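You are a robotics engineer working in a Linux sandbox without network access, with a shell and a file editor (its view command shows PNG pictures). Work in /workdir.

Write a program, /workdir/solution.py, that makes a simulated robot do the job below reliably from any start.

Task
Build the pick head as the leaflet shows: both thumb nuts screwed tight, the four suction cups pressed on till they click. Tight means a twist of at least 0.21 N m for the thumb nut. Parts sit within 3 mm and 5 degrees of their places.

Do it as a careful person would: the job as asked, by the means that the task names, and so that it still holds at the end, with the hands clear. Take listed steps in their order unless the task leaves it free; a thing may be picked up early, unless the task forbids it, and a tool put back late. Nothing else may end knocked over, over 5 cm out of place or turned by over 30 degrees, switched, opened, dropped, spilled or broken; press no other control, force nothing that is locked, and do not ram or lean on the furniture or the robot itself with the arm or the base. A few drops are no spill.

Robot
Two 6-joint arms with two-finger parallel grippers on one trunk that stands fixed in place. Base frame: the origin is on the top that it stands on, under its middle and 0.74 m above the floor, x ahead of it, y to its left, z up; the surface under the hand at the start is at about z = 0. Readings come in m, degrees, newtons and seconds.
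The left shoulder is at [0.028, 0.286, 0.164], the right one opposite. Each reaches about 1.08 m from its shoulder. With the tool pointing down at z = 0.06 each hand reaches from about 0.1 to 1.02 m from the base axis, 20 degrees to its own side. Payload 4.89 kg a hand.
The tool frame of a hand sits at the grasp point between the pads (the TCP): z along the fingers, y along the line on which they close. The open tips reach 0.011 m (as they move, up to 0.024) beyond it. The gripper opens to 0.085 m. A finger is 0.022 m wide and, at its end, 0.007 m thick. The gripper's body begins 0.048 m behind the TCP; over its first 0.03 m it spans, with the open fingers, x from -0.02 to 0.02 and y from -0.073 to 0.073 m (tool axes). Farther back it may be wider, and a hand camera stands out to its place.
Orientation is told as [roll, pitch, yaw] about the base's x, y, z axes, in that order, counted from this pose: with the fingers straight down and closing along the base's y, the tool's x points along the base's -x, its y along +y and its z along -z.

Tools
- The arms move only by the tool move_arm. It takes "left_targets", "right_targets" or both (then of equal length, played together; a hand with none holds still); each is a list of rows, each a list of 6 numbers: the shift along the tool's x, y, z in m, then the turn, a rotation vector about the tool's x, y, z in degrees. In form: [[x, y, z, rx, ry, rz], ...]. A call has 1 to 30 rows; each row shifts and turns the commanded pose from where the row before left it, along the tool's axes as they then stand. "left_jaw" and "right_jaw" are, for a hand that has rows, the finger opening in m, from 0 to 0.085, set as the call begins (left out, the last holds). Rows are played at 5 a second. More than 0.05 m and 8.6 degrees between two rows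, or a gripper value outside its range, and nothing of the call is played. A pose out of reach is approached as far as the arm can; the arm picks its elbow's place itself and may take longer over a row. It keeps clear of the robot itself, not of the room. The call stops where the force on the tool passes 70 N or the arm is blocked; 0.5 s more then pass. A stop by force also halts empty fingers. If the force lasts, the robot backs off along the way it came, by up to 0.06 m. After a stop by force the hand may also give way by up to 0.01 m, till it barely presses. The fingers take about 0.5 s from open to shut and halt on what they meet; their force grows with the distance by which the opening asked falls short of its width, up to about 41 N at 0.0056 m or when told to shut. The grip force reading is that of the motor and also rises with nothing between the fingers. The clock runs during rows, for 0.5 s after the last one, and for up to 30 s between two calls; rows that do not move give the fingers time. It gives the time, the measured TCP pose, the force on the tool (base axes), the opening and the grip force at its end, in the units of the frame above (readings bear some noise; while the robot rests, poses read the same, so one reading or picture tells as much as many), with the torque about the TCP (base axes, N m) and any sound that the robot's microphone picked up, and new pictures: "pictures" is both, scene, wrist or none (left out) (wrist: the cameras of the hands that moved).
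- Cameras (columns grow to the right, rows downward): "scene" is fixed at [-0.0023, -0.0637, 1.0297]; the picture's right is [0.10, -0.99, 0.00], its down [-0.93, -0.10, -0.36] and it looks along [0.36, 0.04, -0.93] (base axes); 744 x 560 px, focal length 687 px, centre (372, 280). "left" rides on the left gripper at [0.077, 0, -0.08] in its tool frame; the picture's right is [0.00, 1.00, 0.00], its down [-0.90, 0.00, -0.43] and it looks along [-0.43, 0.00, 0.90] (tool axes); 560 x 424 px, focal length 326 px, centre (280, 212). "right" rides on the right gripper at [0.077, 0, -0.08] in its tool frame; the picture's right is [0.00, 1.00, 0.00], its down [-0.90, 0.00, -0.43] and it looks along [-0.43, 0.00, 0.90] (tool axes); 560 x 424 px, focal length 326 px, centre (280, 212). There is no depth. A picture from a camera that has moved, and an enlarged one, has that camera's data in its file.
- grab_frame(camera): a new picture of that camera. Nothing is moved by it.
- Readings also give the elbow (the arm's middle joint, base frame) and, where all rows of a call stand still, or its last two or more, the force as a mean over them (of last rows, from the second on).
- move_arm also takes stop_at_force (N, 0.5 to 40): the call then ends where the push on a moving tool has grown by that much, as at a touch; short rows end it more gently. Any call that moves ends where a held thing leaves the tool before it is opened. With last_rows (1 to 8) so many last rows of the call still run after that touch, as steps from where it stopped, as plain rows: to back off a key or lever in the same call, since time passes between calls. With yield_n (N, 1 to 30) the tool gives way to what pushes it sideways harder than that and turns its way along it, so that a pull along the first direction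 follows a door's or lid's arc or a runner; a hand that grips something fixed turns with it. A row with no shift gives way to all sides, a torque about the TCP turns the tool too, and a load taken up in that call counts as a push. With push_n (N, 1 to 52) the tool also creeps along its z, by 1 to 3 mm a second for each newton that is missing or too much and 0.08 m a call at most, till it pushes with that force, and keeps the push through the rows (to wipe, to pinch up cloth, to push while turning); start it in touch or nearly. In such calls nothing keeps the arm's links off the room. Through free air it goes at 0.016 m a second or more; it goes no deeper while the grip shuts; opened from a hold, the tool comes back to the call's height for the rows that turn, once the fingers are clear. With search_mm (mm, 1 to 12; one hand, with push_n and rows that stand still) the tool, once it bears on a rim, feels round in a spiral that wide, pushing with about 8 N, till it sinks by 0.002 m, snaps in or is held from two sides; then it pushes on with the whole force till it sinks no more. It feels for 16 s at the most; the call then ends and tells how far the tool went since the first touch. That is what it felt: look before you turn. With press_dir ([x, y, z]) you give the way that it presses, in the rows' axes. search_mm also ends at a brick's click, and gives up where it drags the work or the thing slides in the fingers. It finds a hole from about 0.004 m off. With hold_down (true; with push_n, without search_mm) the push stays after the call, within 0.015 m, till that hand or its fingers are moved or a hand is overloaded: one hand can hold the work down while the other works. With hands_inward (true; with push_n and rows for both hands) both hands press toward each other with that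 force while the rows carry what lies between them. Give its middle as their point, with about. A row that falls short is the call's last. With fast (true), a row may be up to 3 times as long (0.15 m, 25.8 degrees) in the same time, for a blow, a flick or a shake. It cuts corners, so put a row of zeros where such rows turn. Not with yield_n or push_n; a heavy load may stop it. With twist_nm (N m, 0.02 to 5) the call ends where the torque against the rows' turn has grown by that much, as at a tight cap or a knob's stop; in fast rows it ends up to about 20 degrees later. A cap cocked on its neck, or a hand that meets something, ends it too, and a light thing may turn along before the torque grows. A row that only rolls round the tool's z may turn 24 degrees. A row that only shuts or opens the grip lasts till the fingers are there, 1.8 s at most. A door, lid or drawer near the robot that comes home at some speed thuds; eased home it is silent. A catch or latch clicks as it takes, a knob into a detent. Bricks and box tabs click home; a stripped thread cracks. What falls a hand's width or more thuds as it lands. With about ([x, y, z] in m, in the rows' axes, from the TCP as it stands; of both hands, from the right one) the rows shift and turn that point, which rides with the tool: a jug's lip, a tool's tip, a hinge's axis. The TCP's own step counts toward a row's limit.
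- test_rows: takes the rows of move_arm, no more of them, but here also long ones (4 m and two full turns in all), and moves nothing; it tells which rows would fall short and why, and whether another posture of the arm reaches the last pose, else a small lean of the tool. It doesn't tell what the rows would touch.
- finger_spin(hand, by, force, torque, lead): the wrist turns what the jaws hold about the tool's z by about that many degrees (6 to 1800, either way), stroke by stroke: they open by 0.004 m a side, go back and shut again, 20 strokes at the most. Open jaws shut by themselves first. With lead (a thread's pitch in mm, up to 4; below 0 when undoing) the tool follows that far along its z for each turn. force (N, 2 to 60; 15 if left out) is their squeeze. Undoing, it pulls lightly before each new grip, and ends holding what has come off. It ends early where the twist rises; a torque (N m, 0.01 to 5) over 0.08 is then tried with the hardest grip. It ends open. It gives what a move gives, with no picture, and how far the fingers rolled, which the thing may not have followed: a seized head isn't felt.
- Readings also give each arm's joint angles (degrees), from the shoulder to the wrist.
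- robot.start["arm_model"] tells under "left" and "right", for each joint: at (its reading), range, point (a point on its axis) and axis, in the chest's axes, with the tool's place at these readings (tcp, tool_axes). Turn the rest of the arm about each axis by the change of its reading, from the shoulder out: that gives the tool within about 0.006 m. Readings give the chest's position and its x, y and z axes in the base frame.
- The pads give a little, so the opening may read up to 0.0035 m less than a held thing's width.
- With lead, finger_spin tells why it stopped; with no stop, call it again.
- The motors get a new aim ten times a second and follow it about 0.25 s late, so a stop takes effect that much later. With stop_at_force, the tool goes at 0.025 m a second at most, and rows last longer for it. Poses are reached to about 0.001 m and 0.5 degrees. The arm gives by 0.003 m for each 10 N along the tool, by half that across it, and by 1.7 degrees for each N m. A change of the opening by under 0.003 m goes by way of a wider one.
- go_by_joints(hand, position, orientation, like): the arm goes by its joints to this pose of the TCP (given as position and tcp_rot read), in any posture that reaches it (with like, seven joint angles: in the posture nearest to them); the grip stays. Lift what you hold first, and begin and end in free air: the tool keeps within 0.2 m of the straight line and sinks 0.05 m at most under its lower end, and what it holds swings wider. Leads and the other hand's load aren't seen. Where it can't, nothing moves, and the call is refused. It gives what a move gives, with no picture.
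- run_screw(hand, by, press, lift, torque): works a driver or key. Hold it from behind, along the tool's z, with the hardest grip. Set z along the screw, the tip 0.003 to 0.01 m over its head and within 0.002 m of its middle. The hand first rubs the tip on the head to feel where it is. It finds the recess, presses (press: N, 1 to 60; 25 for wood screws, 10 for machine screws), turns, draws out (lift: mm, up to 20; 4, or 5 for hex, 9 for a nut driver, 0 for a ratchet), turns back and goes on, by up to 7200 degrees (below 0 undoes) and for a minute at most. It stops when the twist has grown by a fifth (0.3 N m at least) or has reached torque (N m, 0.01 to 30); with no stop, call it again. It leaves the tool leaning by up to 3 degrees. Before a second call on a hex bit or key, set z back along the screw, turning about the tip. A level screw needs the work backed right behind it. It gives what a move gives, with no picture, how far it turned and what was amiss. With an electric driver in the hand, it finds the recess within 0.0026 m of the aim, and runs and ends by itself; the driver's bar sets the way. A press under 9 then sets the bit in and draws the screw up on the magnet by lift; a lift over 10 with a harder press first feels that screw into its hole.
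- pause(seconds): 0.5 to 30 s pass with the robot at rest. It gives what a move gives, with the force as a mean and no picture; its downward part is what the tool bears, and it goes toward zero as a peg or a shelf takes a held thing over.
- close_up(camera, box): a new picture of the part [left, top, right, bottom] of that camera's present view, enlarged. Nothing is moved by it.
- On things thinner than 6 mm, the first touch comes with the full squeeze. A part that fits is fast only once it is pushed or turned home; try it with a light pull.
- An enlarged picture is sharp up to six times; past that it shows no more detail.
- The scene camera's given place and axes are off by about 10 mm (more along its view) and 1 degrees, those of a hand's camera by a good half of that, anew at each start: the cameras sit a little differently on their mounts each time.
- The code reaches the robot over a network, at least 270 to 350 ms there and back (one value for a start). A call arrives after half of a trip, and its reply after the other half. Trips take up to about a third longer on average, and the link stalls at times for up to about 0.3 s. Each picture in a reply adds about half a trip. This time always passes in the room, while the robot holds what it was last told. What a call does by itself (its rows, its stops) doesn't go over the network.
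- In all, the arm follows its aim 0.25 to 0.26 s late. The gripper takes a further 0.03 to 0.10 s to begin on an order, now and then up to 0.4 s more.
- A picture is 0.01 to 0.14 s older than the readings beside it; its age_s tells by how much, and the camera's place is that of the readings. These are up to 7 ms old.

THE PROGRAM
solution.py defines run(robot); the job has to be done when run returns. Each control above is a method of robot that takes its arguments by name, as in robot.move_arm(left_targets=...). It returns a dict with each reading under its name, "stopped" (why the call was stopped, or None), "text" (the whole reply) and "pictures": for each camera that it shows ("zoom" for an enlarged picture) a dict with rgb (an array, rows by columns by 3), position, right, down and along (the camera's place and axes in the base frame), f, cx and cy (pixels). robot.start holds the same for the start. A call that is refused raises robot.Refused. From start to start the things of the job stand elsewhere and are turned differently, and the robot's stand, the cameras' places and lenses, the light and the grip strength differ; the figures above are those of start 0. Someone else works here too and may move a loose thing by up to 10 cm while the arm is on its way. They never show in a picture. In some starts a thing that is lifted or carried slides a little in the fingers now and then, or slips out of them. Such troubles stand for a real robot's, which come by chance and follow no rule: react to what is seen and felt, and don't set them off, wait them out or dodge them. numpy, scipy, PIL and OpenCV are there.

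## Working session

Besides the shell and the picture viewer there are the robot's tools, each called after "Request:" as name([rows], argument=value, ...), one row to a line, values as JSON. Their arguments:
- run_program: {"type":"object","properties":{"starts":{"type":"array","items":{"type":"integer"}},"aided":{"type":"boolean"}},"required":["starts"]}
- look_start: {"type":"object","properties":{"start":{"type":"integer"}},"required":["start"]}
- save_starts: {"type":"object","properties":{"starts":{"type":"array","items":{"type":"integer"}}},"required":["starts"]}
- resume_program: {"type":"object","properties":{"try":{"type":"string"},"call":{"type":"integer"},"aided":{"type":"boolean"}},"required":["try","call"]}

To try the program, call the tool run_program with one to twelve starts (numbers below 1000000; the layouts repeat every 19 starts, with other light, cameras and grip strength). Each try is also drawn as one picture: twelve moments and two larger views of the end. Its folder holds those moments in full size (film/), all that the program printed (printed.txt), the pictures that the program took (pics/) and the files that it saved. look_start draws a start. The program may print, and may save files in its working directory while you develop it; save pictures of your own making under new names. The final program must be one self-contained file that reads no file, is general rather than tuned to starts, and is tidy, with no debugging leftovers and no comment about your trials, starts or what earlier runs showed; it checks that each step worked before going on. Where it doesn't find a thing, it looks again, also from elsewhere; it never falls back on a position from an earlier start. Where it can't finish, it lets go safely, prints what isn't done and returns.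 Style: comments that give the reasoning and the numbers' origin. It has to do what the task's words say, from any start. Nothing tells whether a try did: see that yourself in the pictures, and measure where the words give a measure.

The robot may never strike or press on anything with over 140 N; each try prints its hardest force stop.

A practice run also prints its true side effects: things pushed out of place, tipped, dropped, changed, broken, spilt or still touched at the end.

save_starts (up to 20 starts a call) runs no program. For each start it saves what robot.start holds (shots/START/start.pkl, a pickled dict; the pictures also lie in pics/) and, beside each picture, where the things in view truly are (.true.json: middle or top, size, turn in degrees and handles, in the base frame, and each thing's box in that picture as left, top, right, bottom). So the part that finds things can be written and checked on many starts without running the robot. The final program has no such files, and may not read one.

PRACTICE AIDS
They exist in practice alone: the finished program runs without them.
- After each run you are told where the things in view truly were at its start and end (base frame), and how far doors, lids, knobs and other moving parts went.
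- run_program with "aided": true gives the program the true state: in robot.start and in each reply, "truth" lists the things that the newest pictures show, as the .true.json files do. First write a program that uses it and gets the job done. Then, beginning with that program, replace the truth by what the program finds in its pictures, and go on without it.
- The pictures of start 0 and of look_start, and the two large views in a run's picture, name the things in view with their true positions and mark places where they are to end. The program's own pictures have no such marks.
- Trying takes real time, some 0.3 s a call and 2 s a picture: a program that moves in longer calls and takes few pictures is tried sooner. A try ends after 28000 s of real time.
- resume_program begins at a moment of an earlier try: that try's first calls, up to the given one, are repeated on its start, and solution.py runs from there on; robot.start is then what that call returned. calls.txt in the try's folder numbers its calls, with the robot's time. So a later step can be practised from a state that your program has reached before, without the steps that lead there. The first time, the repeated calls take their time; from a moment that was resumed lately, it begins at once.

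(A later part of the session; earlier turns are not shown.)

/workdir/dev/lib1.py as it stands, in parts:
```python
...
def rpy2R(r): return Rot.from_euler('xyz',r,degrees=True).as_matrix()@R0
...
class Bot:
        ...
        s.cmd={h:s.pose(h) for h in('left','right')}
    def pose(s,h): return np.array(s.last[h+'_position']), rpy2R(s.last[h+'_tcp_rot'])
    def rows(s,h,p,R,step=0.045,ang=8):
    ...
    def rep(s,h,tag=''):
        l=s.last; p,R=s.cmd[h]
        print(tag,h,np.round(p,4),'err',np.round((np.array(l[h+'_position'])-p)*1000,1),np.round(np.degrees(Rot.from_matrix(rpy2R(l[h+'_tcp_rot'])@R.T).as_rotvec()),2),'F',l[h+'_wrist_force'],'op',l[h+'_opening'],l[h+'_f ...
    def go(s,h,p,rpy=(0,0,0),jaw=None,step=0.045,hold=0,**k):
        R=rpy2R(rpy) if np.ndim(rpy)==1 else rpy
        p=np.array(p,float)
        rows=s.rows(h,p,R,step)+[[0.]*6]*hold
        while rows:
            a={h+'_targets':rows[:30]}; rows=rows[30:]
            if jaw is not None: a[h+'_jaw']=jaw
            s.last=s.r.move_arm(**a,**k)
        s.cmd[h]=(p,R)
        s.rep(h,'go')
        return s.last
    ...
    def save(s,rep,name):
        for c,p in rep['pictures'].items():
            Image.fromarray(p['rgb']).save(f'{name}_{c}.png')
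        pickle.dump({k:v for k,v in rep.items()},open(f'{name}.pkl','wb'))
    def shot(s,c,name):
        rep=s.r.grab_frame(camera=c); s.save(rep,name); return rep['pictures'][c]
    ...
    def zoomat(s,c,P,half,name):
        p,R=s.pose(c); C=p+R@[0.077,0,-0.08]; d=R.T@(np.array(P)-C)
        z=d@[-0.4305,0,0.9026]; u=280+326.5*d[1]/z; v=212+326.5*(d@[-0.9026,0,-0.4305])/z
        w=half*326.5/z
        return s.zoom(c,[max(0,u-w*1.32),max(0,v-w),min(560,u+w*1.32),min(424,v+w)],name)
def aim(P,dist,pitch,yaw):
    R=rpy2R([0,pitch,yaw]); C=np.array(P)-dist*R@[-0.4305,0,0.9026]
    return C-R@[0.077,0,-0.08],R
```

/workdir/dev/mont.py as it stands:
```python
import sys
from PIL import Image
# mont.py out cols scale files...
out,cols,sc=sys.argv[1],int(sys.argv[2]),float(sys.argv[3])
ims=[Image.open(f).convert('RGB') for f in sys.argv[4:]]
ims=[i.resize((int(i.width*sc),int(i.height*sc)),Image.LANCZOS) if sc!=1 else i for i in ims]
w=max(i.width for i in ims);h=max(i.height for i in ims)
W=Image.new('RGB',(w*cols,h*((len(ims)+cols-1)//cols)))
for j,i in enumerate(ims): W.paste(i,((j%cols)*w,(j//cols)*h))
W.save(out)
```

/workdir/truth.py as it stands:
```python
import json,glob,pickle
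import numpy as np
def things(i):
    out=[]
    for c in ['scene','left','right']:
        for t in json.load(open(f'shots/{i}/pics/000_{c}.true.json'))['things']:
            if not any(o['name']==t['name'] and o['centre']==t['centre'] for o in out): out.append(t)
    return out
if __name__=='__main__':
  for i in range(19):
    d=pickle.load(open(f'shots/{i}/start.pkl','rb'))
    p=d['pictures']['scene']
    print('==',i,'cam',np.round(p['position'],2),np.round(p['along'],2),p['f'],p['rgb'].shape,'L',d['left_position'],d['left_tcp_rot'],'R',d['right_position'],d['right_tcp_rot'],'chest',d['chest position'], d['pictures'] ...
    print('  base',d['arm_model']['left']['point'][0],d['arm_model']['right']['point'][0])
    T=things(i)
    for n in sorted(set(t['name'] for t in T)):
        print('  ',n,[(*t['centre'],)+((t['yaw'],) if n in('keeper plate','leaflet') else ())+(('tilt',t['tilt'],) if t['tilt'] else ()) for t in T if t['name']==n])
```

View /workdir/pics/m.png

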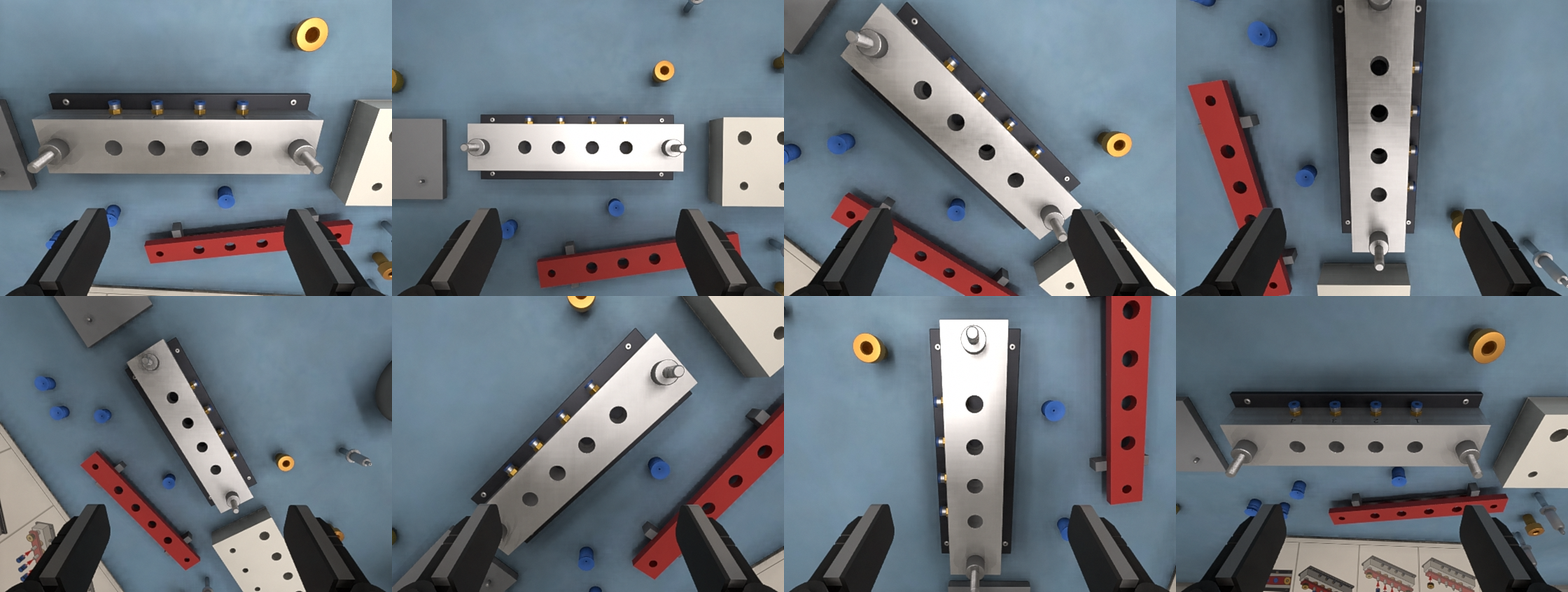

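```bash
cd /workdir; cat > dev/geo.py <<'E'
import numpy as np, cv2, pickle, sys
from scipy.spatial.transform import Rotation as Rot
from scipy.optimize import least_squares
sys.path.insert(0,'/workdir/dev')
from lib1 import rpy2R
np.set_printoptions(precision=4,suppress=True,linewidth=170)
a=np.radians(25.5)
MR=np.array([[0,1,0],[-np.cos(a),0,-np.sin(a)],[-np.sin(a),0,np.cos(a)]]).T  # cam axes in tool
MT=np.array([0.077,0,-0.08])
def load(f,h=None,src='cam'):
    d=pickle.load(open(f,'rb')); k=list(d['pictures'])[0]; p=d['pictures'][k]
    v=dict(p); v['h']=h or k; v['img']=cv2.GaussianBlur(p['rgb'].astype(np.float32),(0,0),0.7)
    A=np.array([p['right'],p['down'],p['along']]).T; U,_,Vt=np.linalg.svd(A); v['R']=U@Vt; v['C']=np.array(p['position'])
    if src=='tool':
        R=rpy2R(d[v['h']+'_tcp_rot']); v['R']=R@MR; v['C']=np.array(d[v['h']+'_position'])+R@MT
    if src=='mix':
        v['C']=np.array(d[v['h']+'_position'])+v['R']@MR.T@MT
    return v
def proj(v,P,m):
    R=v['R']@Rot.from_rotvec(m[3:6]).as_matrix(); C=v['C']+v['R']@m[:3]
    q=(P-C)@R; x=q[:,:2]/q[:,2:]
    if len(m)>6: x=x*(1+m[6]+m[7]*(x**2).sum(1,keepdims=True))
    return x*v['f']+[v['cx']-.5,v['cy']-.5]
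def edges(v,uv,n,rng):
    s=np.arange(-rng-1,rng+1.01,0.5,dtype=np.float32); t=np.stack([-n[:,1],n[:,0]],1)
    pr=0
    for k in(-1,0,1):
        g=(uv+k*t)[:,None]+s[None,:,None]*n[:,None]
        pr=pr+cv2.remap(v['img'],g[...,0].astype(np.float32),g[...,1].astype(np.float32),cv2.INTER_CUBIC,borderMode=cv2.BORDER_REPLICATE)/3
    G=np.linalg.norm(pr[:,2:]-pr[:,:-2],axis=2); s=s[1:-1]
    pk=(G[:,1:-1]>=G[:,2:])&(G[:,1:-1]>G[:,:-2])
    sc=np.where(pk,G[:,1:-1]*np.exp(-.5*(s[1:-1]/rng*1.3)**2),0); i=sc.argmax(1)+1; r=np.arange(len(uv))
    a,b,c=G[r,i-1],G[r,i],G[r,i+1]
    off=s[i]+0.5*np.clip(0.5*(a-c)/np.minimum(a-2*b+c,-1e-6),-1,1)
    H,W=v['img'].shape[:2]
    ok=(sc.max(1)>6)&(uv[:,0]>3)&(uv[:,0]<W-4)&(uv[:,1]>3)&(uv[:,1]<H-4)
    return uv+off[:,None]*n,ok
def circ(c,r,n=32):
    t=np.linspace(0,2*np.pi,n,endpoint=False); d=np.stack([np.cos(t),np.sin(t),0*t],1)
    return np.array(c)+r*d, np.stack([-d[:,1],d[:,0],0*t],1)
def line(a,b,n):
    a,b=np.array(a,float),np.array(b,float); t=np.linspace(.05,.95,n)[:,None]
    return a+t*(b-a), np.tile((b-a)/np.linalg.norm(b-a),(n,1))
def rect(L,W,z,n=30,m=8):
    return [line([-L/2,s*W/2,z],[L/2,s*W/2,z],n) for s in(-1,1)]+[line([s*L/2,-W/2,z],[s*L/2,W/2,z],m) for s in(-1,1)]
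def place(parts,x,y,yaw):
    R=Rot.from_rotvec([0,0,yaw]).as_matrix()
    return np.vstack([p for p,_ in parts])@R.T+[x,y,0], np.vstack([t for _,t in parts])@R.T
def fit(views,model,mount,x,rngs,prior=None,verbose=True):
    for rng in rngs:
        obs=[]
        for v in views:
            P,T=model(x,v); m=mount(x,v); uv=proj(v,P,m); t=proj(v,P+1e-4*T,m)-uv; t/=np.linalg.norm(t,axis=1,keepdims=True)
            n=np.stack([t[:,1],-t[:,0]],1); q,ok=edges(v,uv,n,rng); obs.append((q,n,ok))
        def res(x,split=False):
            r=[(((proj(v,model(x,v)[0],mount(x,v))-q)*n).sum(1))[ok] for v,(q,n,ok) in zip(views,obs)]
            return r if split else np.concatenate(r+([prior(x)] if prior else []))
        x=least_squares(res,x,loss='cauchy',f_scale=max(0.3,rng/6),x_scale=1e-3,max_nfev=15).x
    if verbose: print('med res',np.array([np.median(np.abs(r)) for r in res(x,True)]).round(2))
    return x
def draw(v,P,m,name,sc=2):
    im=cv2.resize(v['rgb'],None,fx=sc,fy=sc,interpolation=cv2.INTER_CUBIC)[...,::-1].copy()
    for u in proj(v,P,m): cv2.circle(im,tuple(np.round((u+.5)*sc-.5).astype(int)),1,(0,255,0),-1)
    cv2.imwrite(name,im)
E
cat > dev/t2.py <<'E'
from geo import *
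for src in ('cam','tool','mix'):
    V=[load(f'/workdir/runs/003_start0/cal{i}.pkl',src=src) for i in range(16)]
    def model(x,v):
        X,Y,yaw,H,L,W,r,s=x[:8]
        return place([circ([k*s,0,H],r) for k in(-1.5,-.5,.5,1.5)]+rect(L,W,H),X,Y,yaw)
    def mount(x,v): return x[8:16] if v['h']=='right' else x[16:24]
    x=np.r_[0.27,-0.08,np.pi/2,0.034,0.23,0.048,0.007,0.036,np.zeros(16)] if src=='cam' else x
    if src=='cam':
        # init from the first view
        v=V[1]; R=v['R']; d=R@[(262-280)/326.5+0.055,(211-212)/326.5,1]; print(v['C']+d*(0.034-v['C'][2])/d[2])
        x[:2]=(v['C']+d*(0.034-v['C'][2])/d[2])[:2]
        x0=x.copy()
        x=fit(V,model,mount,x,[16,12,8,6],prior=lambda x:np.r_[(x[3:8]-x0[3:8])/2e-4,x[8:]/np.tile([.005,.005,.005,.01,.01,.01,1e-4,1e-4],2)])
    x=fit(V,model,mount,x,[4,3,2])
    print(src,x[:8]*1000); print(x[8:].reshape(2,8)*1000)
    if src=='cam': draw(V[2],model(x,V[2])[0],mount(x,V[2]),'/workdir/pics/m.png'); np.save('/workdir/dev/cal0.npy',x)
E
cd dev; time python3 t2.py
```

```text
[ 0.2845 -0.0801  0.034 ]
med res [0.36 0.25 0.11 0.25 0.28 0.16 0.31 0.35 0.27 0.12 0.42 0.45 0.26 0.15 0.3  0.56]
med res [0.25 0.21 0.08 0.16 0.15 0.12 0.22 0.26 0.14 0.19 0.39 0.34 0.14 0.13 0.21 0.47]
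cam [ 280.0449  -76.9019 1570.4207   36.4191  240.8523   51.9275   11.7843   37.2352]
[[  0.1155  -4.8788   4.3373  -0.9254  -6.5119  -1.9093 -29.2522   5.5512]
 [  0.459    0.2395  -5.8587  -2.1936   8.0956   0.7015 -26.4399  -3.5834]]
med res [0.34 0.11 0.47 0.21 0.18 0.19 0.16 0.23 0.16 0.12 0.16 0.22 0.15 0.08 0.16 0.17]
tool [ 279.8796  -76.9815 1573.8114   36.1261  235.9388   50.574    11.4823   36.2423]
[[ -0.2451  -5.9306   6.151   -4.8501  -4.0316  -5.3132  -6.3553 -13.435 ]
 [  1.4987   1.6352  -5.7093   2.192    2.671   -3.7664  -3.6537  11.8781]]
med res [0.38 0.11 0.35 0.16 0.17 0.15 0.17 0.18 0.15 0.12 0.27 0.2  0.14 0.09 0.18 0.17]
mix [ 279.9889  -77.0797 1572.1999   35.8874  233.8546   50.1033   11.3892   35.9135]
[[ -0.2061  -5.9773   6.5413  -5.1514  -4.193   -3.3927   2.2004 -12.7046]
 [  1.5891   1.3454  -5.5638   1.0524   2.1669  -1.9342   6.1417  15.3323]]
real	0m46.891s
user	0m56.286s
sys	0m0.578s
```

View /workdir/pics/m.png

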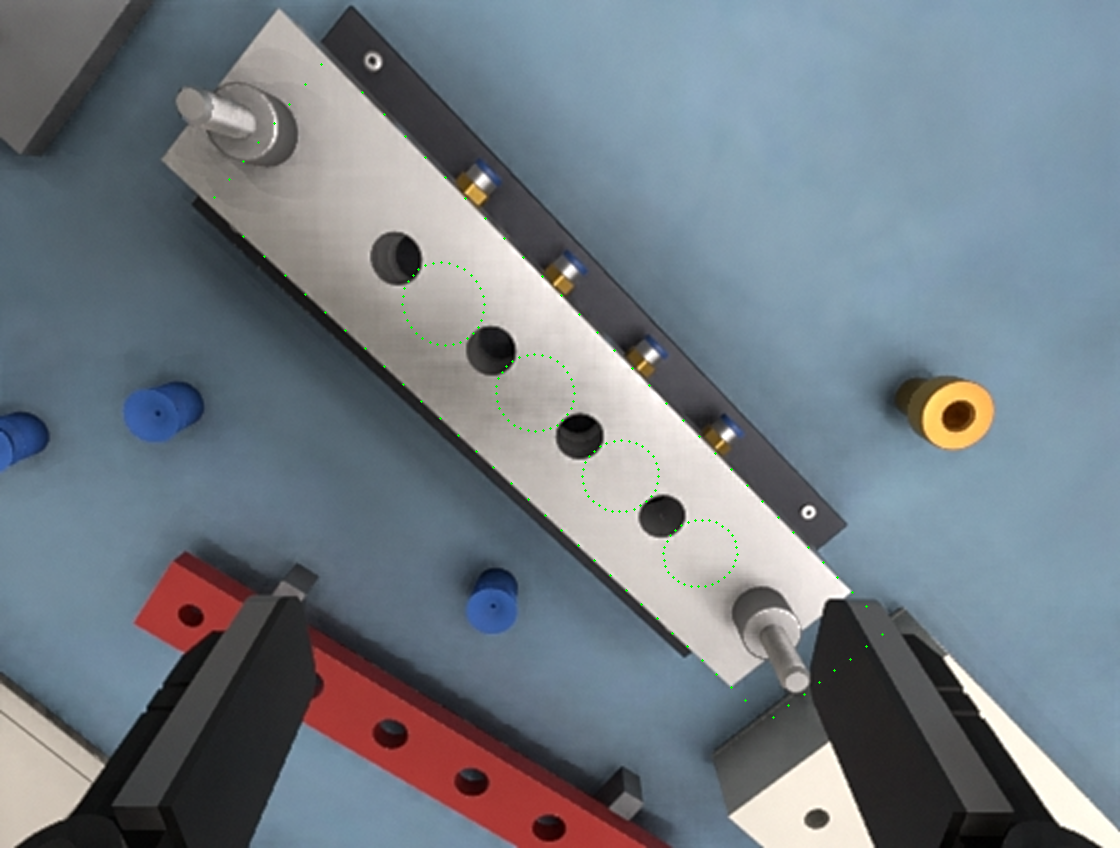

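```bash
cd /workdir/dev; cat > t2.py <<'E'
from geo import *
import functools
for src in ('cam','tool','mix'):
    V=[load(f'/workdir/runs/003_start0/cal{i}.pkl',src=src) for i in range(16)]
    @functools.lru_cache(64)
    def mm(t):
        X,Y,yaw,H,L,W,r,s=t
        return place([circ([k*s,0,H],r) for k in(-1.5,-.5,.5,1.5)]+rect(L,W,H),X,Y,yaw)
    def model(x,v): return mm(tuple(x[:8]))
    def mount(x,v): return x[8:16] if v['h']=='right' else x[16:24]
    if src=='cam':
        x=np.r_[0.280,-0.095,np.pi/2,0.036,0.232,0.05,0.007,0.036,0,-.006,.006,0,0,0,0,0,0.0015,.0015,-.0056,0,0,0,0,0]
        x0=x.copy()
        x=fit(V,model,mount,x,[8,6],prior=lambda x:np.r_[(x[3:8]-x0[3:8])/2e-4,x[8:]/np.tile([.005,.005,.005,.01,.01,.01,1e-4,1e-4],2)])
    for free in (1,0):
        x=fit(V,model,mount,x,[3,2],prior=None if free else lambda x:x[[14,15,22,23]]/1e-5)
        print(src,x[:8]*1000); print(x[8:].reshape(2,8)*1000)
    if src=='cam': draw(V[2],model(x,V[2])[0],mount(x,V[2]),'/workdir/pics/m.png'); np.save('/workdir/dev/cal0.npy',x)
E
export OMP_NUM_THREADS=1; time python3 t2.py
```

```text
med res [0.23 0.19 0.22 0.32 0.16 0.21 0.2  0.32 0.25 0.14 0.36 0.37 0.1  0.16 0.15 0.48]
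med res [0.2  0.15 0.23 0.31 0.15 0.15 0.13 0.27 0.18 0.11 0.41 0.44 0.1  0.11 0.16 0.48]
cam [ 280.1278  -95.2532 1571.908    36.2642  234.4155   51.1938    7.1745   36.6669]
[[  0.0355  -4.9069   3.4551  -1.1159  -6.1053  -3.8348 -10.118   -0.595 ]
 [  0.4341   0.1601  -4.6586  -2.4381   8.3306  -0.5755 -15.7788  -5.4415]]
med res [0.18 0.16 0.2  0.31 0.14 0.15 0.13 0.27 0.19 0.11 0.4  0.43 0.1  0.11 0.16 0.49]
cam [ 280.1407  -95.2129 1572.1227   36.2416  233.863    51.0892    7.1591   36.5914]
[[  0.0022  -4.9546   3.4354  -1.364   -5.929   -4.0321  -7.8291   0.    ]
 [  0.4256   0.112   -4.8316  -2.6139   8.3581  -0.762  -13.094   -3.2166]]
med res [0.28 0.17 0.38 0.18 0.19 0.18 0.12 0.11 0.09 0.07 0.13 0.14 0.1  0.08 0.11 0.08]
tool [ 279.9373  -95.0287 1572.2234   36.0686  230.497    50.3336    7.0626   36.0654]
[[ 0.0448 -5.7818  5.8989 -4.147  -5.3903 -4.1821 -1.6848 -0.2594]
 [ 1.4562  1.568  -5.1241  1.9353  2.8341 -2.2092 -0.1651 -0.6697]]
med res [0.27 0.17 0.37 0.18 0.19 0.18 0.12 0.11 0.1  0.07 0.14 0.15 0.1  0.08 0.11 0.08]
tool [ 279.9377  -95.0275 1572.2204   36.0679  230.4749   50.3304    7.0625   36.0638]
[[ 0.0548 -5.783   5.8926 -4.1565 -5.4325 -4.1859 -1.6244 -0.    ]
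 [ 1.457   1.5652 -5.148   1.9265  2.8267 -2.2126 -0.     -0.5267]]
med res [0.27 0.12 0.3  0.12 0.18 0.15 0.12 0.08 0.11 0.07 0.24 0.11 0.11 0.08 0.11 0.13]
mix [ 279.982   -95.0846 1571.3787   35.8817  230.0765   50.2469    7.0455   36.0041]
[[ 0.0293 -5.8034  6.1216 -4.1524 -5.3241 -2.976  -0.189   0.9156]
 [ 1.436   1.2855 -4.9661  0.7266  2.9322 -1.1347  1.9925 -0.6962]]
med res [0.27 0.12 0.3  0.12 0.18 0.14 0.12 0.09 0.11 0.07 0.24 0.11 0.11 0.08 0.11 0.13]
mix [ 279.9818  -95.0862 1571.3856   35.8792  230.1016   50.251     7.0462   36.0074]
[[ 0.0221 -5.8094  6.0996 -4.1778 -5.2893 -2.9606 -0.      0.0031]
 [ 1.4419  1.2921 -4.9575  0.7628  2.9072 -1.1554  1.7268 -0.0356]]
real	0m9.768s
user	0m9.248s
sys	0m0.374s
```

```bash
cd /workdir/dev; cat >> geo.py <<'E'
M0={'right':np.array([0.05,-5.783,5.893,-4.157,-5.43,-4.186])/1000,'left':np.array([1.457,1.565,-5.148,1.927,2.827,-2.213])/1000}
def cam(v,m): return v['C']+v['R']@m[:3]
def rev(prof,rings,O,ax,C,n=36,keep=None):
    prof=np.array(prof,float); ax=np.array(ax,float)/np.linalg.norm(ax); c=C-O; h=c@ax; e1=c-h*ax; d=np.linalg.norm(e1); e1/=d; e2=np.cross(ax,e1)
    parts=[circ([0,0,z],r,n) for z,r in list(prof)+list(rings)]
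    for (z0,r0),(z1,r1) in zip(prof[:-1],prof[1:]):
        if z1-z0<1.4e-3: continue
        cs=np.clip((r0+(r1-r0)/(z1-z0)*(h-z0))/d,-1,1)
        for s in(-1,1):
            u=np.array([cs,s*np.sqrt(1-cs*cs),0]); parts.append(line(r0*u+[0,0,z0],r1*u+[0,0,z1],8))
    P=np.vstack([p for p,_ in parts]);T=np.vstack([t for _,t in parts])
    D=np.array([d,0,h])-P; D/=np.linalg.norm(D,axis=1,keepdims=True)
    Q=P[:,None]+np.arange(0.0005,0.05,0.0005)[None,:,None]*D[:,None]
    vis=~(np.hypot(Q[...,0],Q[...,1])<np.interp(Q[...,2],prof[:,0],prof[:,1],left=0,right=0)-1e-4).any(1)
    B=np.array([e1,e2,ax])
    if keep is not None: vis=keep
    return O+P[vis]@B,T[vis]@B,vis
E
cat > t3.py <<'E'
from geo import *
D='/workdir/runs/003_start0/'
S={'nut':('right',[0.425,-0.375,0],[2,14,14,4.3],lambda p:([(p[0],p[2]),(p[1],p[2])],[(p[1],p[3])]),{1:14}),
'bush':('left',[0.45,0.153,0],[6.9,17,11,27,5.3],lambda p:([(0,p[0]-.5),(1,p[0]),(p[1],p[0]),(p[1]+.01,p[2]),(p[3],p[2])],[(p[3],p[4])]),{2:11}),
'cup':('right',[0.417,-0.247,0],[7.5,9,12,8,18,8.5],lambda p:([(0,p[0]),(p[1],p[0]),(p[1]+1,5),(p[2],p[3]),(p[2]+2,5),(p[4],p[5])],[]),{5:8.5}),
'stem':('left',[0.395,0.142,0],[3.9,22,25,9,6,48,2.5,57,58.5],lambda p:([(0,p[0]-.7),(1,p[0]),(p[1],p[0]),(p[1]+.01,p[3]),(p[2],p[3]),(p[2]+.01,p[4]),(p[5],p[4]),(p[5]+2,p[4]-2),(p[5]+2.01,p[6]),(p[7],p[6]),(p[8],p[6]-1)],[]),{3:9}),
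'stud':('left',[0.280,0.005,0],[9,48,4,68.5,70],lambda p:([(36,p[0]),(p[1],p[0]),(p[1]+.01,p[2]),(p[3],p[2]),(p[4],p[2]-1.2)],[]),{}),
}
for n,(h,O,p,f,fix) in S.items():
    v=load(D+n+'.pkl',h,'tool'); m=M0[h]; C=cam(v,m); st={}
    def model(x,v):
        pr,ri=f(x[2:]*1000); P,T,vis=rev(np.array(pr)/1000,np.array(ri).reshape(-1,2)/1000,np.r_[x[:2],0],[0,0,1],C,keep=st.get('k')); st['k']=vis; return P,T
    x=np.r_[O[:2],np.array(p)/1000]; x0=x.copy()
    for r in(16,10,6,4):
        st.clear(); x=fit([v],model,lambda x,v:m,x,[r],prior=lambda x:np.r_[(x[:2]-x0[:2])/3e-4,(x[2:]-x0[2:])/(2e-4 if r>12 else 2e-3)],verbose=r==4)
    print(n,x*1000); draw(v,model(x,v)[0],m,f'/workdir/pics/f_{n}.png',1)
E
export OMP_NUM_THREADS=1; python3 t3.py; cd ../pics; python3 ../dev/mont.py m.png 3 1 f_nut.png f_cup.png f_stem.png f_bush.png f_stud.png
```

```text
Traceback (most recent call last):
  File "/workdir/dev/t3.py", line 10, in <module>
    v=load(D+n+'.pkl',h,'tool'); m=M0[h]; C=cam(v,m); st={}
  File "/workdir/dev/geo.py", line 15, in load
    R=rpy2R(d[v['h']+'_tcp_rot']); v['R']=R@MR; v['C']=np.array(d[v['h']+'_position'])+R@MT
            ~^^^^^^^^^^^^^^^^^^^
KeyError: 'right_tcp_rot'
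Traceback (most recent call last):
  File "/workdir/pics/../dev/mont.py", line 5, in <module>
    ims=[Image.open(f).convert('RGB') for f in sys.argv[4:]]
         ~~~~~~~~~~^^^
FileNotFoundError: [Errno 2] No such file or directory: 'f_nut.png'
```

View /workdir/pics/m.png

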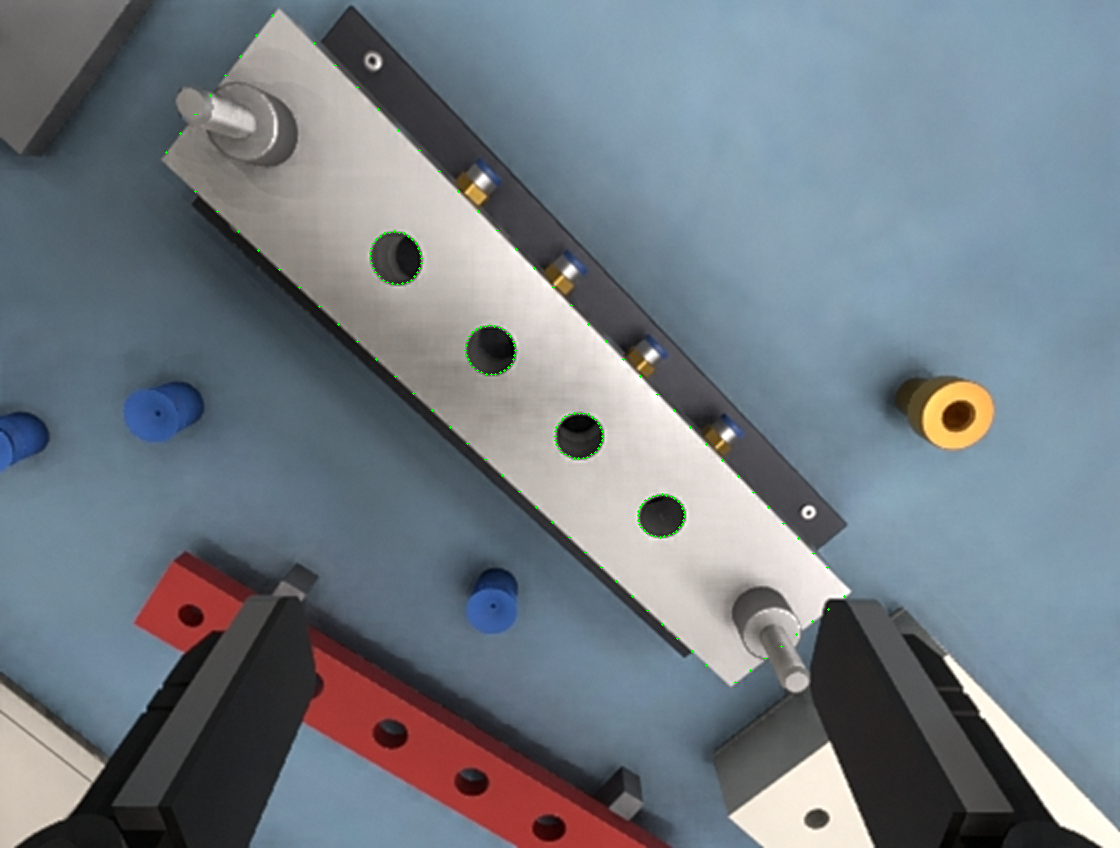

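```bash
cd /workdir/dev; sed -i "s/v=load(D+n+'.pkl',h,'tool'); m=M0\[h\]/v=load(D+n+'.pkl',h,'cam'); c=np.load('cal0.npy'); m=c[8:16] if h=='right' else c[16:24]/" t3.py; export OMP_NUM_THREADS=1; python3 t3.py && cd ../pics && python3 ../dev/mont.py m.png 3 1 f_nut.png f_cup.png f_stem.png f_bush.png f_stud.png
```

```text
Traceback (most recent call last):
  File "/workdir/dev/t3.py", line 15, in <module>
    st.clear(); x=fit([v],model,lambda x,v:m,x,[r],prior=lambda x:np.r_[(x[:2]-x0[:2])/3e-4,(x[2:]-x0[2:])/(2e-4 if r>12 else 2e-3)],verbose=r==4)
                  ~~~^^^^^^^^^^^^^^^^^^^^^^^^^^^^^^^^^^^^^^^^^^^^^^^^^^^^^^^^^^^^^^^^^^^^^^^^^^^^^^^^^^^^^^^^^^^^^^^^^^^^^^^^^^^^^^^^^^^^^^^^^^^^^
  File "/workdir/dev/geo.py", line 58, in fit
    x=least_squares(res,x,loss='cauchy',f_scale=max(0.3,rng/6),x_scale=1e-3,max_nfev=15).x
      ~~~~~~~~~~~~~^^^^^^^^^^^^^^^^^^^^^^^^^^^^^^^^^^^^^^^^^^^^^^^^^^^^^^^^^^^^^^^^^^^^^
  File "/workdir/dev/geo.py", line 56, in res
    r=[(((proj(v,model(x,v)[0],mount(x,v))-q)*n).sum(1))[ok] for v,(q,n,ok) in zip(views,obs)]
                 ~~~~~^^^^^
  File "/workdir/dev/t3.py", line 12, in model
    pr,ri=f(x[2:]*1000); P,T,vis=rev(np.array(pr)/1000,np.array(ri).reshape(-1,2)/1000,np.r_[x[:2],0],[0,0,1],C,keep=st.get('k')); st['k']=vis; return P,T
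                                 ~~~^^^^^^^^^^^^^^^^^^^^^^^^^^^^^^^^^^^^^^^^^^^^^^^^^^^^^^^^^^^^^^^^^^^^^^^^^^^^^^^^^^^^^^^^^^^^^
  File "/workdir/dev/geo.py", line 81, in rev
    return O+P[vis]@B,T[vis]@B,vis
             ~^^^^^
IndexError: boolean index did not match indexed array along axis 0; size of axis is 108 but size of corresponding boolean axis is 124
```

View /workdir/pics/m.png

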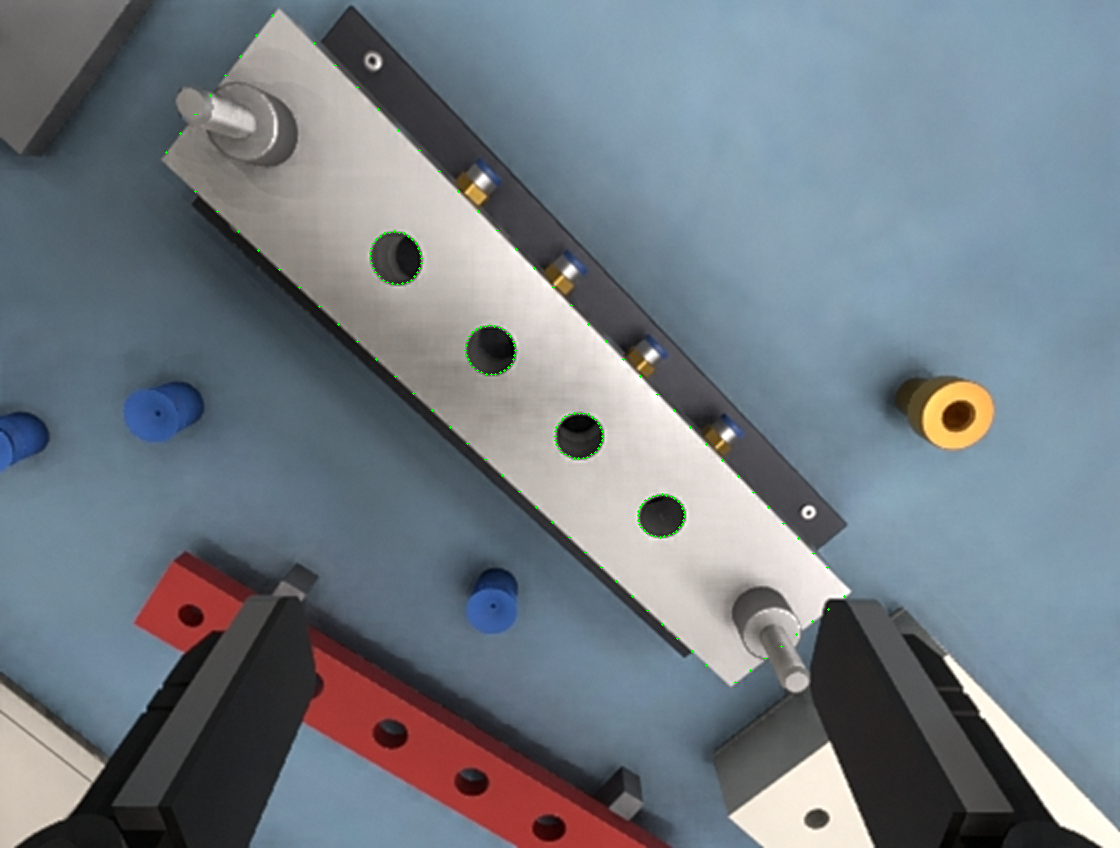

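```bash
cd /workdir/dev; python3 - <<'E'
s=open('geo.py').read()
s=s.replace("        if z1-z0<1.4e-3: continue\n","        if abs(z1-z0)<2e-5: continue\n")
open('geo.py','w').write(s)
s=open('t3.py').read()
s=s.replace("[2,14,14,4.3]","[3,14,14,4.3]")
s=s.replace("prior=lambda x:np.r_[(x[:2]-x0[:2])/3e-4,(x[2:]-x0[2:])/(2e-4 if r>12 else 2e-3)]","prior=lambda x:np.r_[(x[:2]-x0[:2])/3e-4,(x[2:]-x0[2:])/(2e-4 if r>12 else 1e-3),[(x[2+k]-w/1000)/1e-5 for k,w in fix.items()]]")
open('t3.py','w').write(s)
s=open('geo.py').read()
s=s.replace("loss='cauchy',f_scale=max(0.3,rng/6)","loss=lambda z,N=sum(o[2].sum() for o in obs):np.where(np.arange(len(z))<N,[np.log1p(z),1/(1+z),-1/(1+z)**2],[z,1+0*z,0*z]),f_scale=max(0.3,rng/6)")
open('geo.py','w').write(s)
E
export OMP_NUM_THREADS=1; python3 t3.py 2>&1 | tail -12 && cd ../pics && python3 ../dev/mont.py m.png 3 1 f_nut.png f_cup.png f_stem.png f_bush.png f_stud.png
```

```text
med res [0.17]
nut [ 424.1214 -374.353     3.7822   13.9982   13.8931    4.4292]
med res [0.58]
bush [451.233  152.6616   6.9904  17.7497  11.0024  27.0912   5.362 ]
med res [0.43]
cup [ 415.9376 -246.8532    8.1227   11.6861   12.0678    8.4938   17.6328    8.5007]
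med res [0.55]
stem [394.466  142.3917   4.1102  22.9386  25.7789   9.0001   6.0911  50.9754   2.3364  58.2788  59.8775]
med res [0.53]
stud [280.7709   4.2307   9.1181  49.4992   4.0439  68.6676  71.3928]
```

View /workdir/pics/m.png

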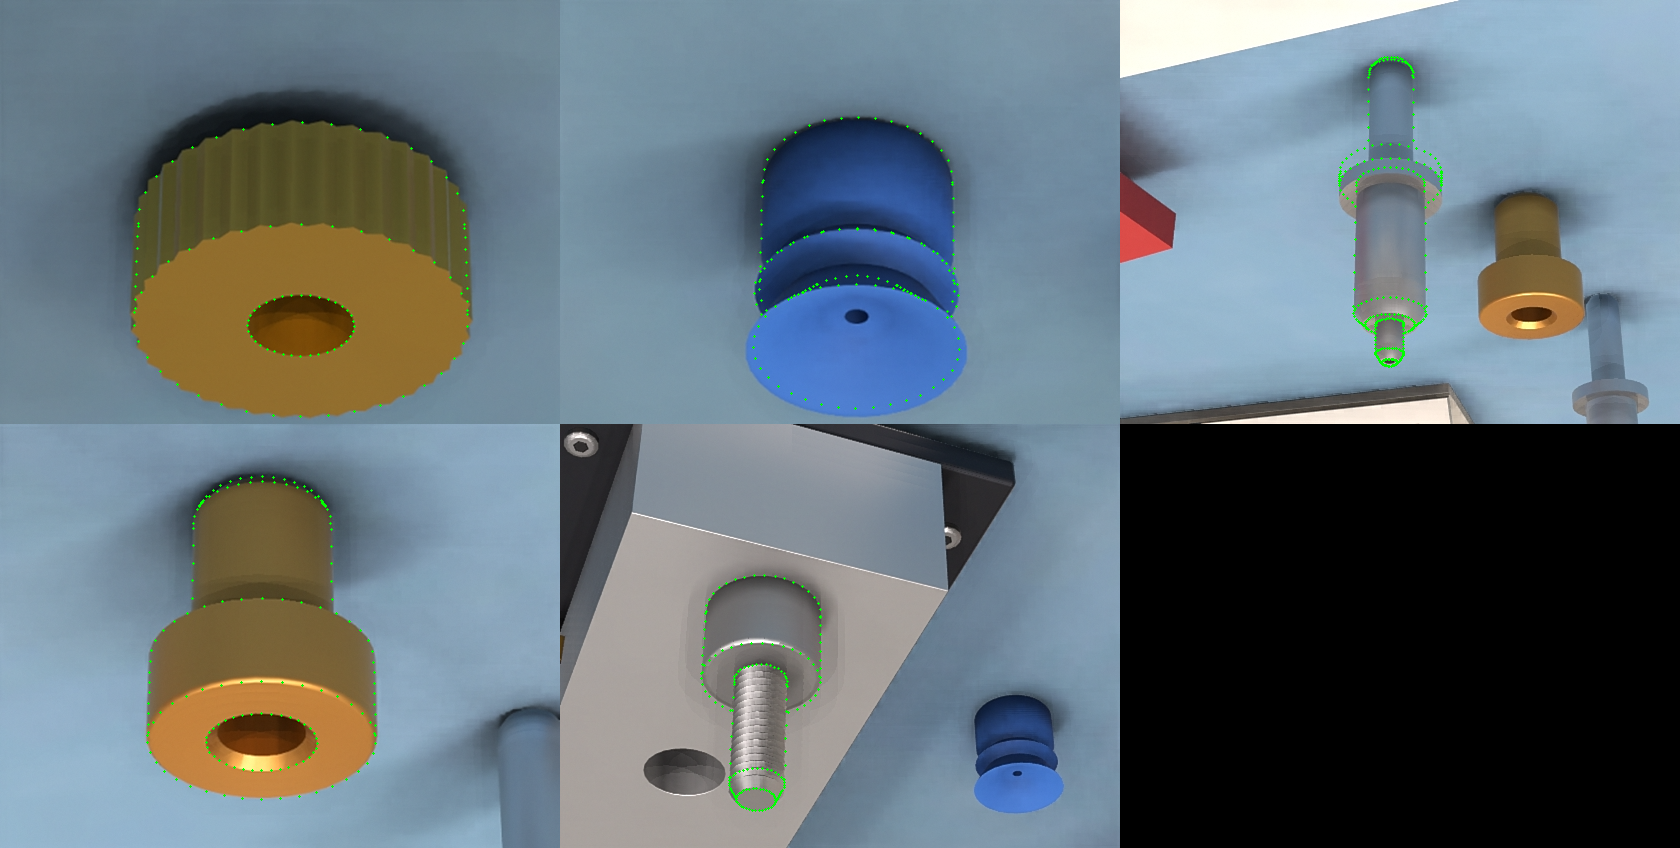

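```bash
cd /workdir
cat dev/lib1.py > solution.py; cat >> solution.py <<'E'
BX,BY=0.280,-0.095
def brief(l):
    keep=[x for x in l['text'].split('\n') if not any(x.startswith(k) for k in('left_','right_','chest','time_s','truth','left joints','right joints'))]
    if keep: print('   TEXT',keep)
class B2(Bot):
    def go(s,h,p,rpy=(0,0,0),**k):
        l=Bot.go(s,h,p,rpy,**k); brief(l)
        if l['stopped']: s.cmd[h]=s.pose(h)
        return l
    def sync(s,h): s.cmd[h]=s.pose(h)
    def fine(s,h,p,rpy,**k):
        s.go(h,p,rpy,hold=2,**k)
        if np.linalg.norm(s.pose(h)[0]-p)>0.0012: s.sync(h); s.go(h,p,rpy,hold=2)
    def raw(s,h,rows,**k):
        s.last=s.r.move_arm(**{h+'_targets':rows},**k); s.sync(h); s.rep(h,'raw'); brief(s.last); print('   torque',s.last[h+'_wrist_torque']); return s.last
def show(b,h,name,zc):
    o='right' if h=='left' else 'left'; sg=1 if h=='left' else -1
    P=np.array([0.33,sg*0.08,0.33])
    b.go(h,P,[0,0,0 if 0 else -90*sg*0+0]); b.go(h,P,[0,0,-90*sg],hold=2)
    b.zoomat(h,P-[0,0,zc],0.025,name+'_hand')
    for tag,pit in(('side',-64.5),('low',-90)):
        p,R=aim(P-[0,0,zc],0.24,pit,90*sg)
        b.go(o,p,R,hold=3); b.zoomat(o,P-[0,0,zc],0.022 if name!='stem' else 0.038,name+'_'+tag); b.save(b.last,name+'_'+tag+'_r')
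    b.go(o,[0.35,-sg*0.4,0.35])
def pick(b,h,xy,z,yaw,jaw):
    b.go(h,[*xy,0.2],[0,0,yaw],jaw=jaw); b.fine(h,np.array([*xy,z+0.04]),[0,0,yaw]); b.go(h,[*xy,z],[0,0,yaw],step=0.02)
    b.go(h,[*xy,z],[0,0,yaw],jaw=0.0); b.go(h,[*xy,0.2],[0,0,yaw])
def insert(b,h,xy,z0,z1,yaw,jaw,push=10):
    b.go(h,[*xy,0.2],[0,0,yaw]); b.fine(h,np.array([*xy,z0+0.006]),[0,0,yaw])
    b.go(h,[*xy,z1-0.002],[0,0,yaw],step=0.004,stop_at_force=6); print('  left',round((b.pose(h)[0][2]-z1)*1000,1))
    if b.pose(h)[0][2]-z1>0.002:
        b.raw(h,[[0]*6]*3,push_n=push,search_mm=4); print('  left',round((b.pose(h)[0][2]-z1)*1000,1))
    b.raw(h,[[0]*6],**{h+'_jaw':jaw}); b.go(h,[*xy,0.2],[0,0,yaw])
def run(robot):
    b=B2(robot)
    b.go('right',[0.35,-0.4,0.35]); h='left'
    b.go(h,[0.35,0.25,0.3],jaw=0.0); b.go(h,[0.40,0.25,0.04]); b.go(h,[0.40,0.25,0.015],step=0.003,stop_at_force=4); b.go(h,[0.4,0.25,0.2])
    for i,xy in enumerate([(0.195,0.002),(0.178,0.147),(0.303,0.293),(0.45,0.153)]):
        pick(b,h,xy,0.0195+0.024,-90 if i!=3 else 0,0.034)
        if i==0: show(b,h,'bush',0.03)
        insert(b,h,(BX,BY+0.036*(i-1.5)),0.036+0.0435,0.036+0.0435-0.018,-90,0.032)
    for i,xy in enumerate([(0.395,0.142),(0.5,0.159),(0.228,0.29),(0.114,0.036)]):
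        pick(b,h,xy,0.031+0.024,[0,-60,-90,-30][i],0.026)
        if i==0: show(b,h,'stem',0.025)
        insert(b,h,(BX,BY+0.036*(i-1.5)),0.045+0.055,0.045+0.055-0.025,-90,0.024)
    b.go(h,[0.35,0.4,0.35]); b.shot('scene','s1')
    h='right'
    pick(b,h,(0.425,-0.375),0.005+0.024,0,0.04); show(b,h,'nut',0.022)
    b.go(h,[0.425,-0.375,0.2]); b.go(h,[0.425,-0.375,0.04]); b.go(h,[0.425,-0.375,0.027],step=0.004,stop_at_force=4); b.raw(h,[[0]*6],right_jaw=0.04); b.go(h,[0.425,-0.375,0.2])
    pick(b,h,(0.417,-0.247),0.002+0.024,80,0.03); show(b,h,'cup',0.018)
    b.go(h,[0.417,-0.247,0.2],[0,0,80]); b.go(h,[0.417,-0.247,0.04],[0,0,80]); b.go(h,[0.417,-0.247,0.024],[0,0,80],step=0.004,stop_at_force=4); b.raw(h,[[0]*6],right_jaw=0.03); b.go(h,[0.417,-0.247,0.2],[0,0,80])
E
```

```text
(no output)
```

Request:
run_program(starts=[0])

```text
start 0: the program ran to its end; ended at 315 s after 159 calls; force stops 0; side effects: none; picture: runs/004_start0/film.png
truly, at the start (base frame, m): guide bush middle [0.195, 0.002, 0.014], turned 56.0 degrees; nozzle stem middle [0.228, 0.29, 0.029], turned -147.0 degrees; guide bush middle [0.178, 0.147, 0.014], turned -33.0 degrees; nozzle stem middle [0.5, 0.159, 0.029], turned 69.0 degrees; guide bush middle [0.303, 0.293, 0.014], turned 41.0 degrees; nozzle stem middle [0.114, 0.036, 0.029], turned 57.0 degrees; guide bush middle [0.45, 0.153, 0.014], turned -39.0 degrees; nozzle stem middle [0.395, 0.142, 0.029], turned -65.0 degrees; keeper plate middle [0.409, -0.023, 0.018], turned -81.0 degrees; suction cup middle [0.425, -0.208, 0.009], turned -87.0 degrees; suction cup middle [0.417, -0.247, 0.009], turned 72.0 degrees; suction cup middle [0.35, -0.049, 0.009], turned -101.0 degrees; suction cup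 middle [0.377, -0.175, 0.009], turned 146.0 degrees; thumb nut middle [0.201, -0.318, 0.007], turned -75.0 degrees; thumb nut middle [0.425, -0.375, 0.007], turned 33.0 degrees; leaflet middle [0.616, -0.109, 0.133], turned -94.0 degrees
truly, at the end (base frame, m): guide bush middle [0.28, -0.149, 0.032], turned 53.0 degrees; nozzle stem middle [0.28, -0.077, 0.049], turned -134.0 degrees; guide bush middle [0.28, -0.113, 0.032], turned -31.0 degrees; nozzle stem middle [0.281, -0.112, 0.049], turned 40.0 degrees; guide bush middle [0.28, -0.077, 0.032], turned 54.0 degrees; nozzle stem middle [0.281, -0.042, 0.049], turned -3.0 degrees; guide bush middle [0.281, -0.041, 0.032], turned -129.0 degrees; nozzle stem middle [0.28, -0.149, 0.049], turned -156.0 degrees; keeper plate middle [0.409, -0.023, 0.018], turned -81.0 degrees; suction cup middle [0.425, -0.208, 0.009], turned -87.0 degrees; suction cup middle [0.417, -0.248, 0.009], turned 65.0 degrees; suction cup middle [0.35, -0.049, 0.009], turned -101.0 degrees; suction cup middle [0.377, -0.175, 0.009], turned 146.0 degrees; thumb nut middle [0.201, -0.318, 0.007], turned -75.0 degrees; thumb nut middle [0.427, -0.463, 0.007], turned 33.0 degrees; peg board middle [0.295, -0.34, 0.008], turned -90.0 degrees
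)"]
go left [0.35 0.4  0.35] err [-0.6 -3.6 17.6] [ 2.   -0.29  0.31] F [0.4, -0.3, -0.8] op 0.0244 0.0 t 269.6 None
go right [ 0.425 -0.375  0.2  ] err [-0.4 -1.5 -0.4] [0.  0.  0.1] F [-0.2, -0.7, -0.3] op 0.0001 28.1 t 272.8 None
go right [ 0.425 -0.375  0.04 ] err [ 1.1 -0.4 -0.2] [-0.2  0.1  0.3] F [-0.1, 0.3, 0.0] op 0.0001 28.5 t 274.4 None
go right [ 0.425 -0.375  0.027] err [ 1.5  0.3 -0.3] [-0.2 -0.1  0.3] F [-0.7, 0.3, -0.4] op 0.0001 28.6 t 276.0 None
raw right [ 0.4264 -0.3747  0.0267] err [0. 0. 0.] [0. 0. 0.] F [0.3, 0.9, 0.3] op 0.04 0.0 t 277.2 None
   torque [-0.01, -0.05, -0.01]
go right [ 0.425 -0.375  0.2  ] err [-0.5 -1.8  1.2] [ 0.2 -0.1 -0.2] F [0.0, -0.3, -0.6] op 0.04 0.0 t 278.8 None
go right [ 0.417 -0.247  0.2  ] err [ 0.7 -0.6 -0.1] [ 0.04  0.2  -0.2 ] F [-0.7, 0.0, 0.2] op 0.0298 0.0 t 281.8 None
go right [ 0.417 -0.247  0.066] err [-0.4  0.5 -0.2] [ 0.13  0.18 -0.3 ] F [-0.5, 0.3, -0.5] op 0.0298 0.1 t 283.6 None
go right [ 0.417 -0.247  0.026] err [-1.1 -0.4 -0.4] [ 0.04  0.2  -0.3 ] F [-0.5, -0.3, 0.9] op 0.0298 0.0 t 284.8 None
go right [ 0.417 -0.247  0.026] err [-1.2 -0.4 -0.3] [ 0.13  0.18 -0.3 ] F [-0.2, 0.4, 0.1] op 0.0163 40.4 t 285.9 None
go right [ 0.417 -0.247  0.2  ] err [-1.5 -2.6  0.1] [ 0.13  0.18 -0.3 ] F [1.0, -0.1, 0.7] op 0.0158 41.2 t 287.5 None
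go right [ 0.33 -0.08  0.33] err [ 0.6 -1.4  1.4] [ 0.4 -0.1 -0.2] F [0.5, 0.6, 0.6] op 0.0158 40.4 t 290.5 None
go right [ 0.33 -0.08  0.33] err [-0.2 -2.   0.3] [0.2 0.1 0. ] F [0.3, 0.0, 0.2] op 0.0158 40.6 t 294.1 None
go left [0.33   0.0546 0.3471] err [ 0.3 -1.9  4.5] [ 2.1   0.14 -0.07] F [0.4, -0.1, -0.1] op 0.0244 0.0 t 299.0 None
go left [0.33   0.0566 0.2857] err [-0.1 -0.1  2.8] [ 2.5   0.15 -0.  ] F [-0.1, -0.3, -0.2] op 0.0244 0.2 t 302.0 None
go left [0.35 0.4  0.35] err [-0.1 -4.6 17. ] [ 2.3 -0.2  0. ] F [0.3, 0.6, -0.5] op 0.0244 0.1 t 306.5 None
go right [ 0.417 -0.247  0.2  ] err [-2.1 -2.3  0.7] [0.13 0.18 0.  ] F [-0.7, 0.4, -0.8] op 0.0158 40.2 t 308.5 None
go right [ 0.417 -0.247  0.04 ] err [ 1.1 -1.9  1.6] [0.13 0.18 0.1 ] F [0.0, -0.9, 0.3] op 0.0158 40.9 t 310.1 None
go right [ 0.417 -0.247  0.024] err [ 0.2 -0.9  0.7] [0.13 0.18 0.  ] F [0.1, -0.5, -0.1] op 0.0158 40.7 t 311.7 None
raw right [ 0.4171 -0.2479  0.0245] err [0. 0. 0.] [0. 0. 0.] F [0.0, 1.1, -0.1] op 0.0295 0.0 t 312.9 None
   torque [0.03, 0.03, -0.01]
go right [ 0.417 -0.247  0.2  ] err [-2.1 -0.2 -0.5] [ 0.16 -0.23 -0.  ] F [-0.5, 0.3, 0.1] op 0.0295 0.1 t 314.5 None
```

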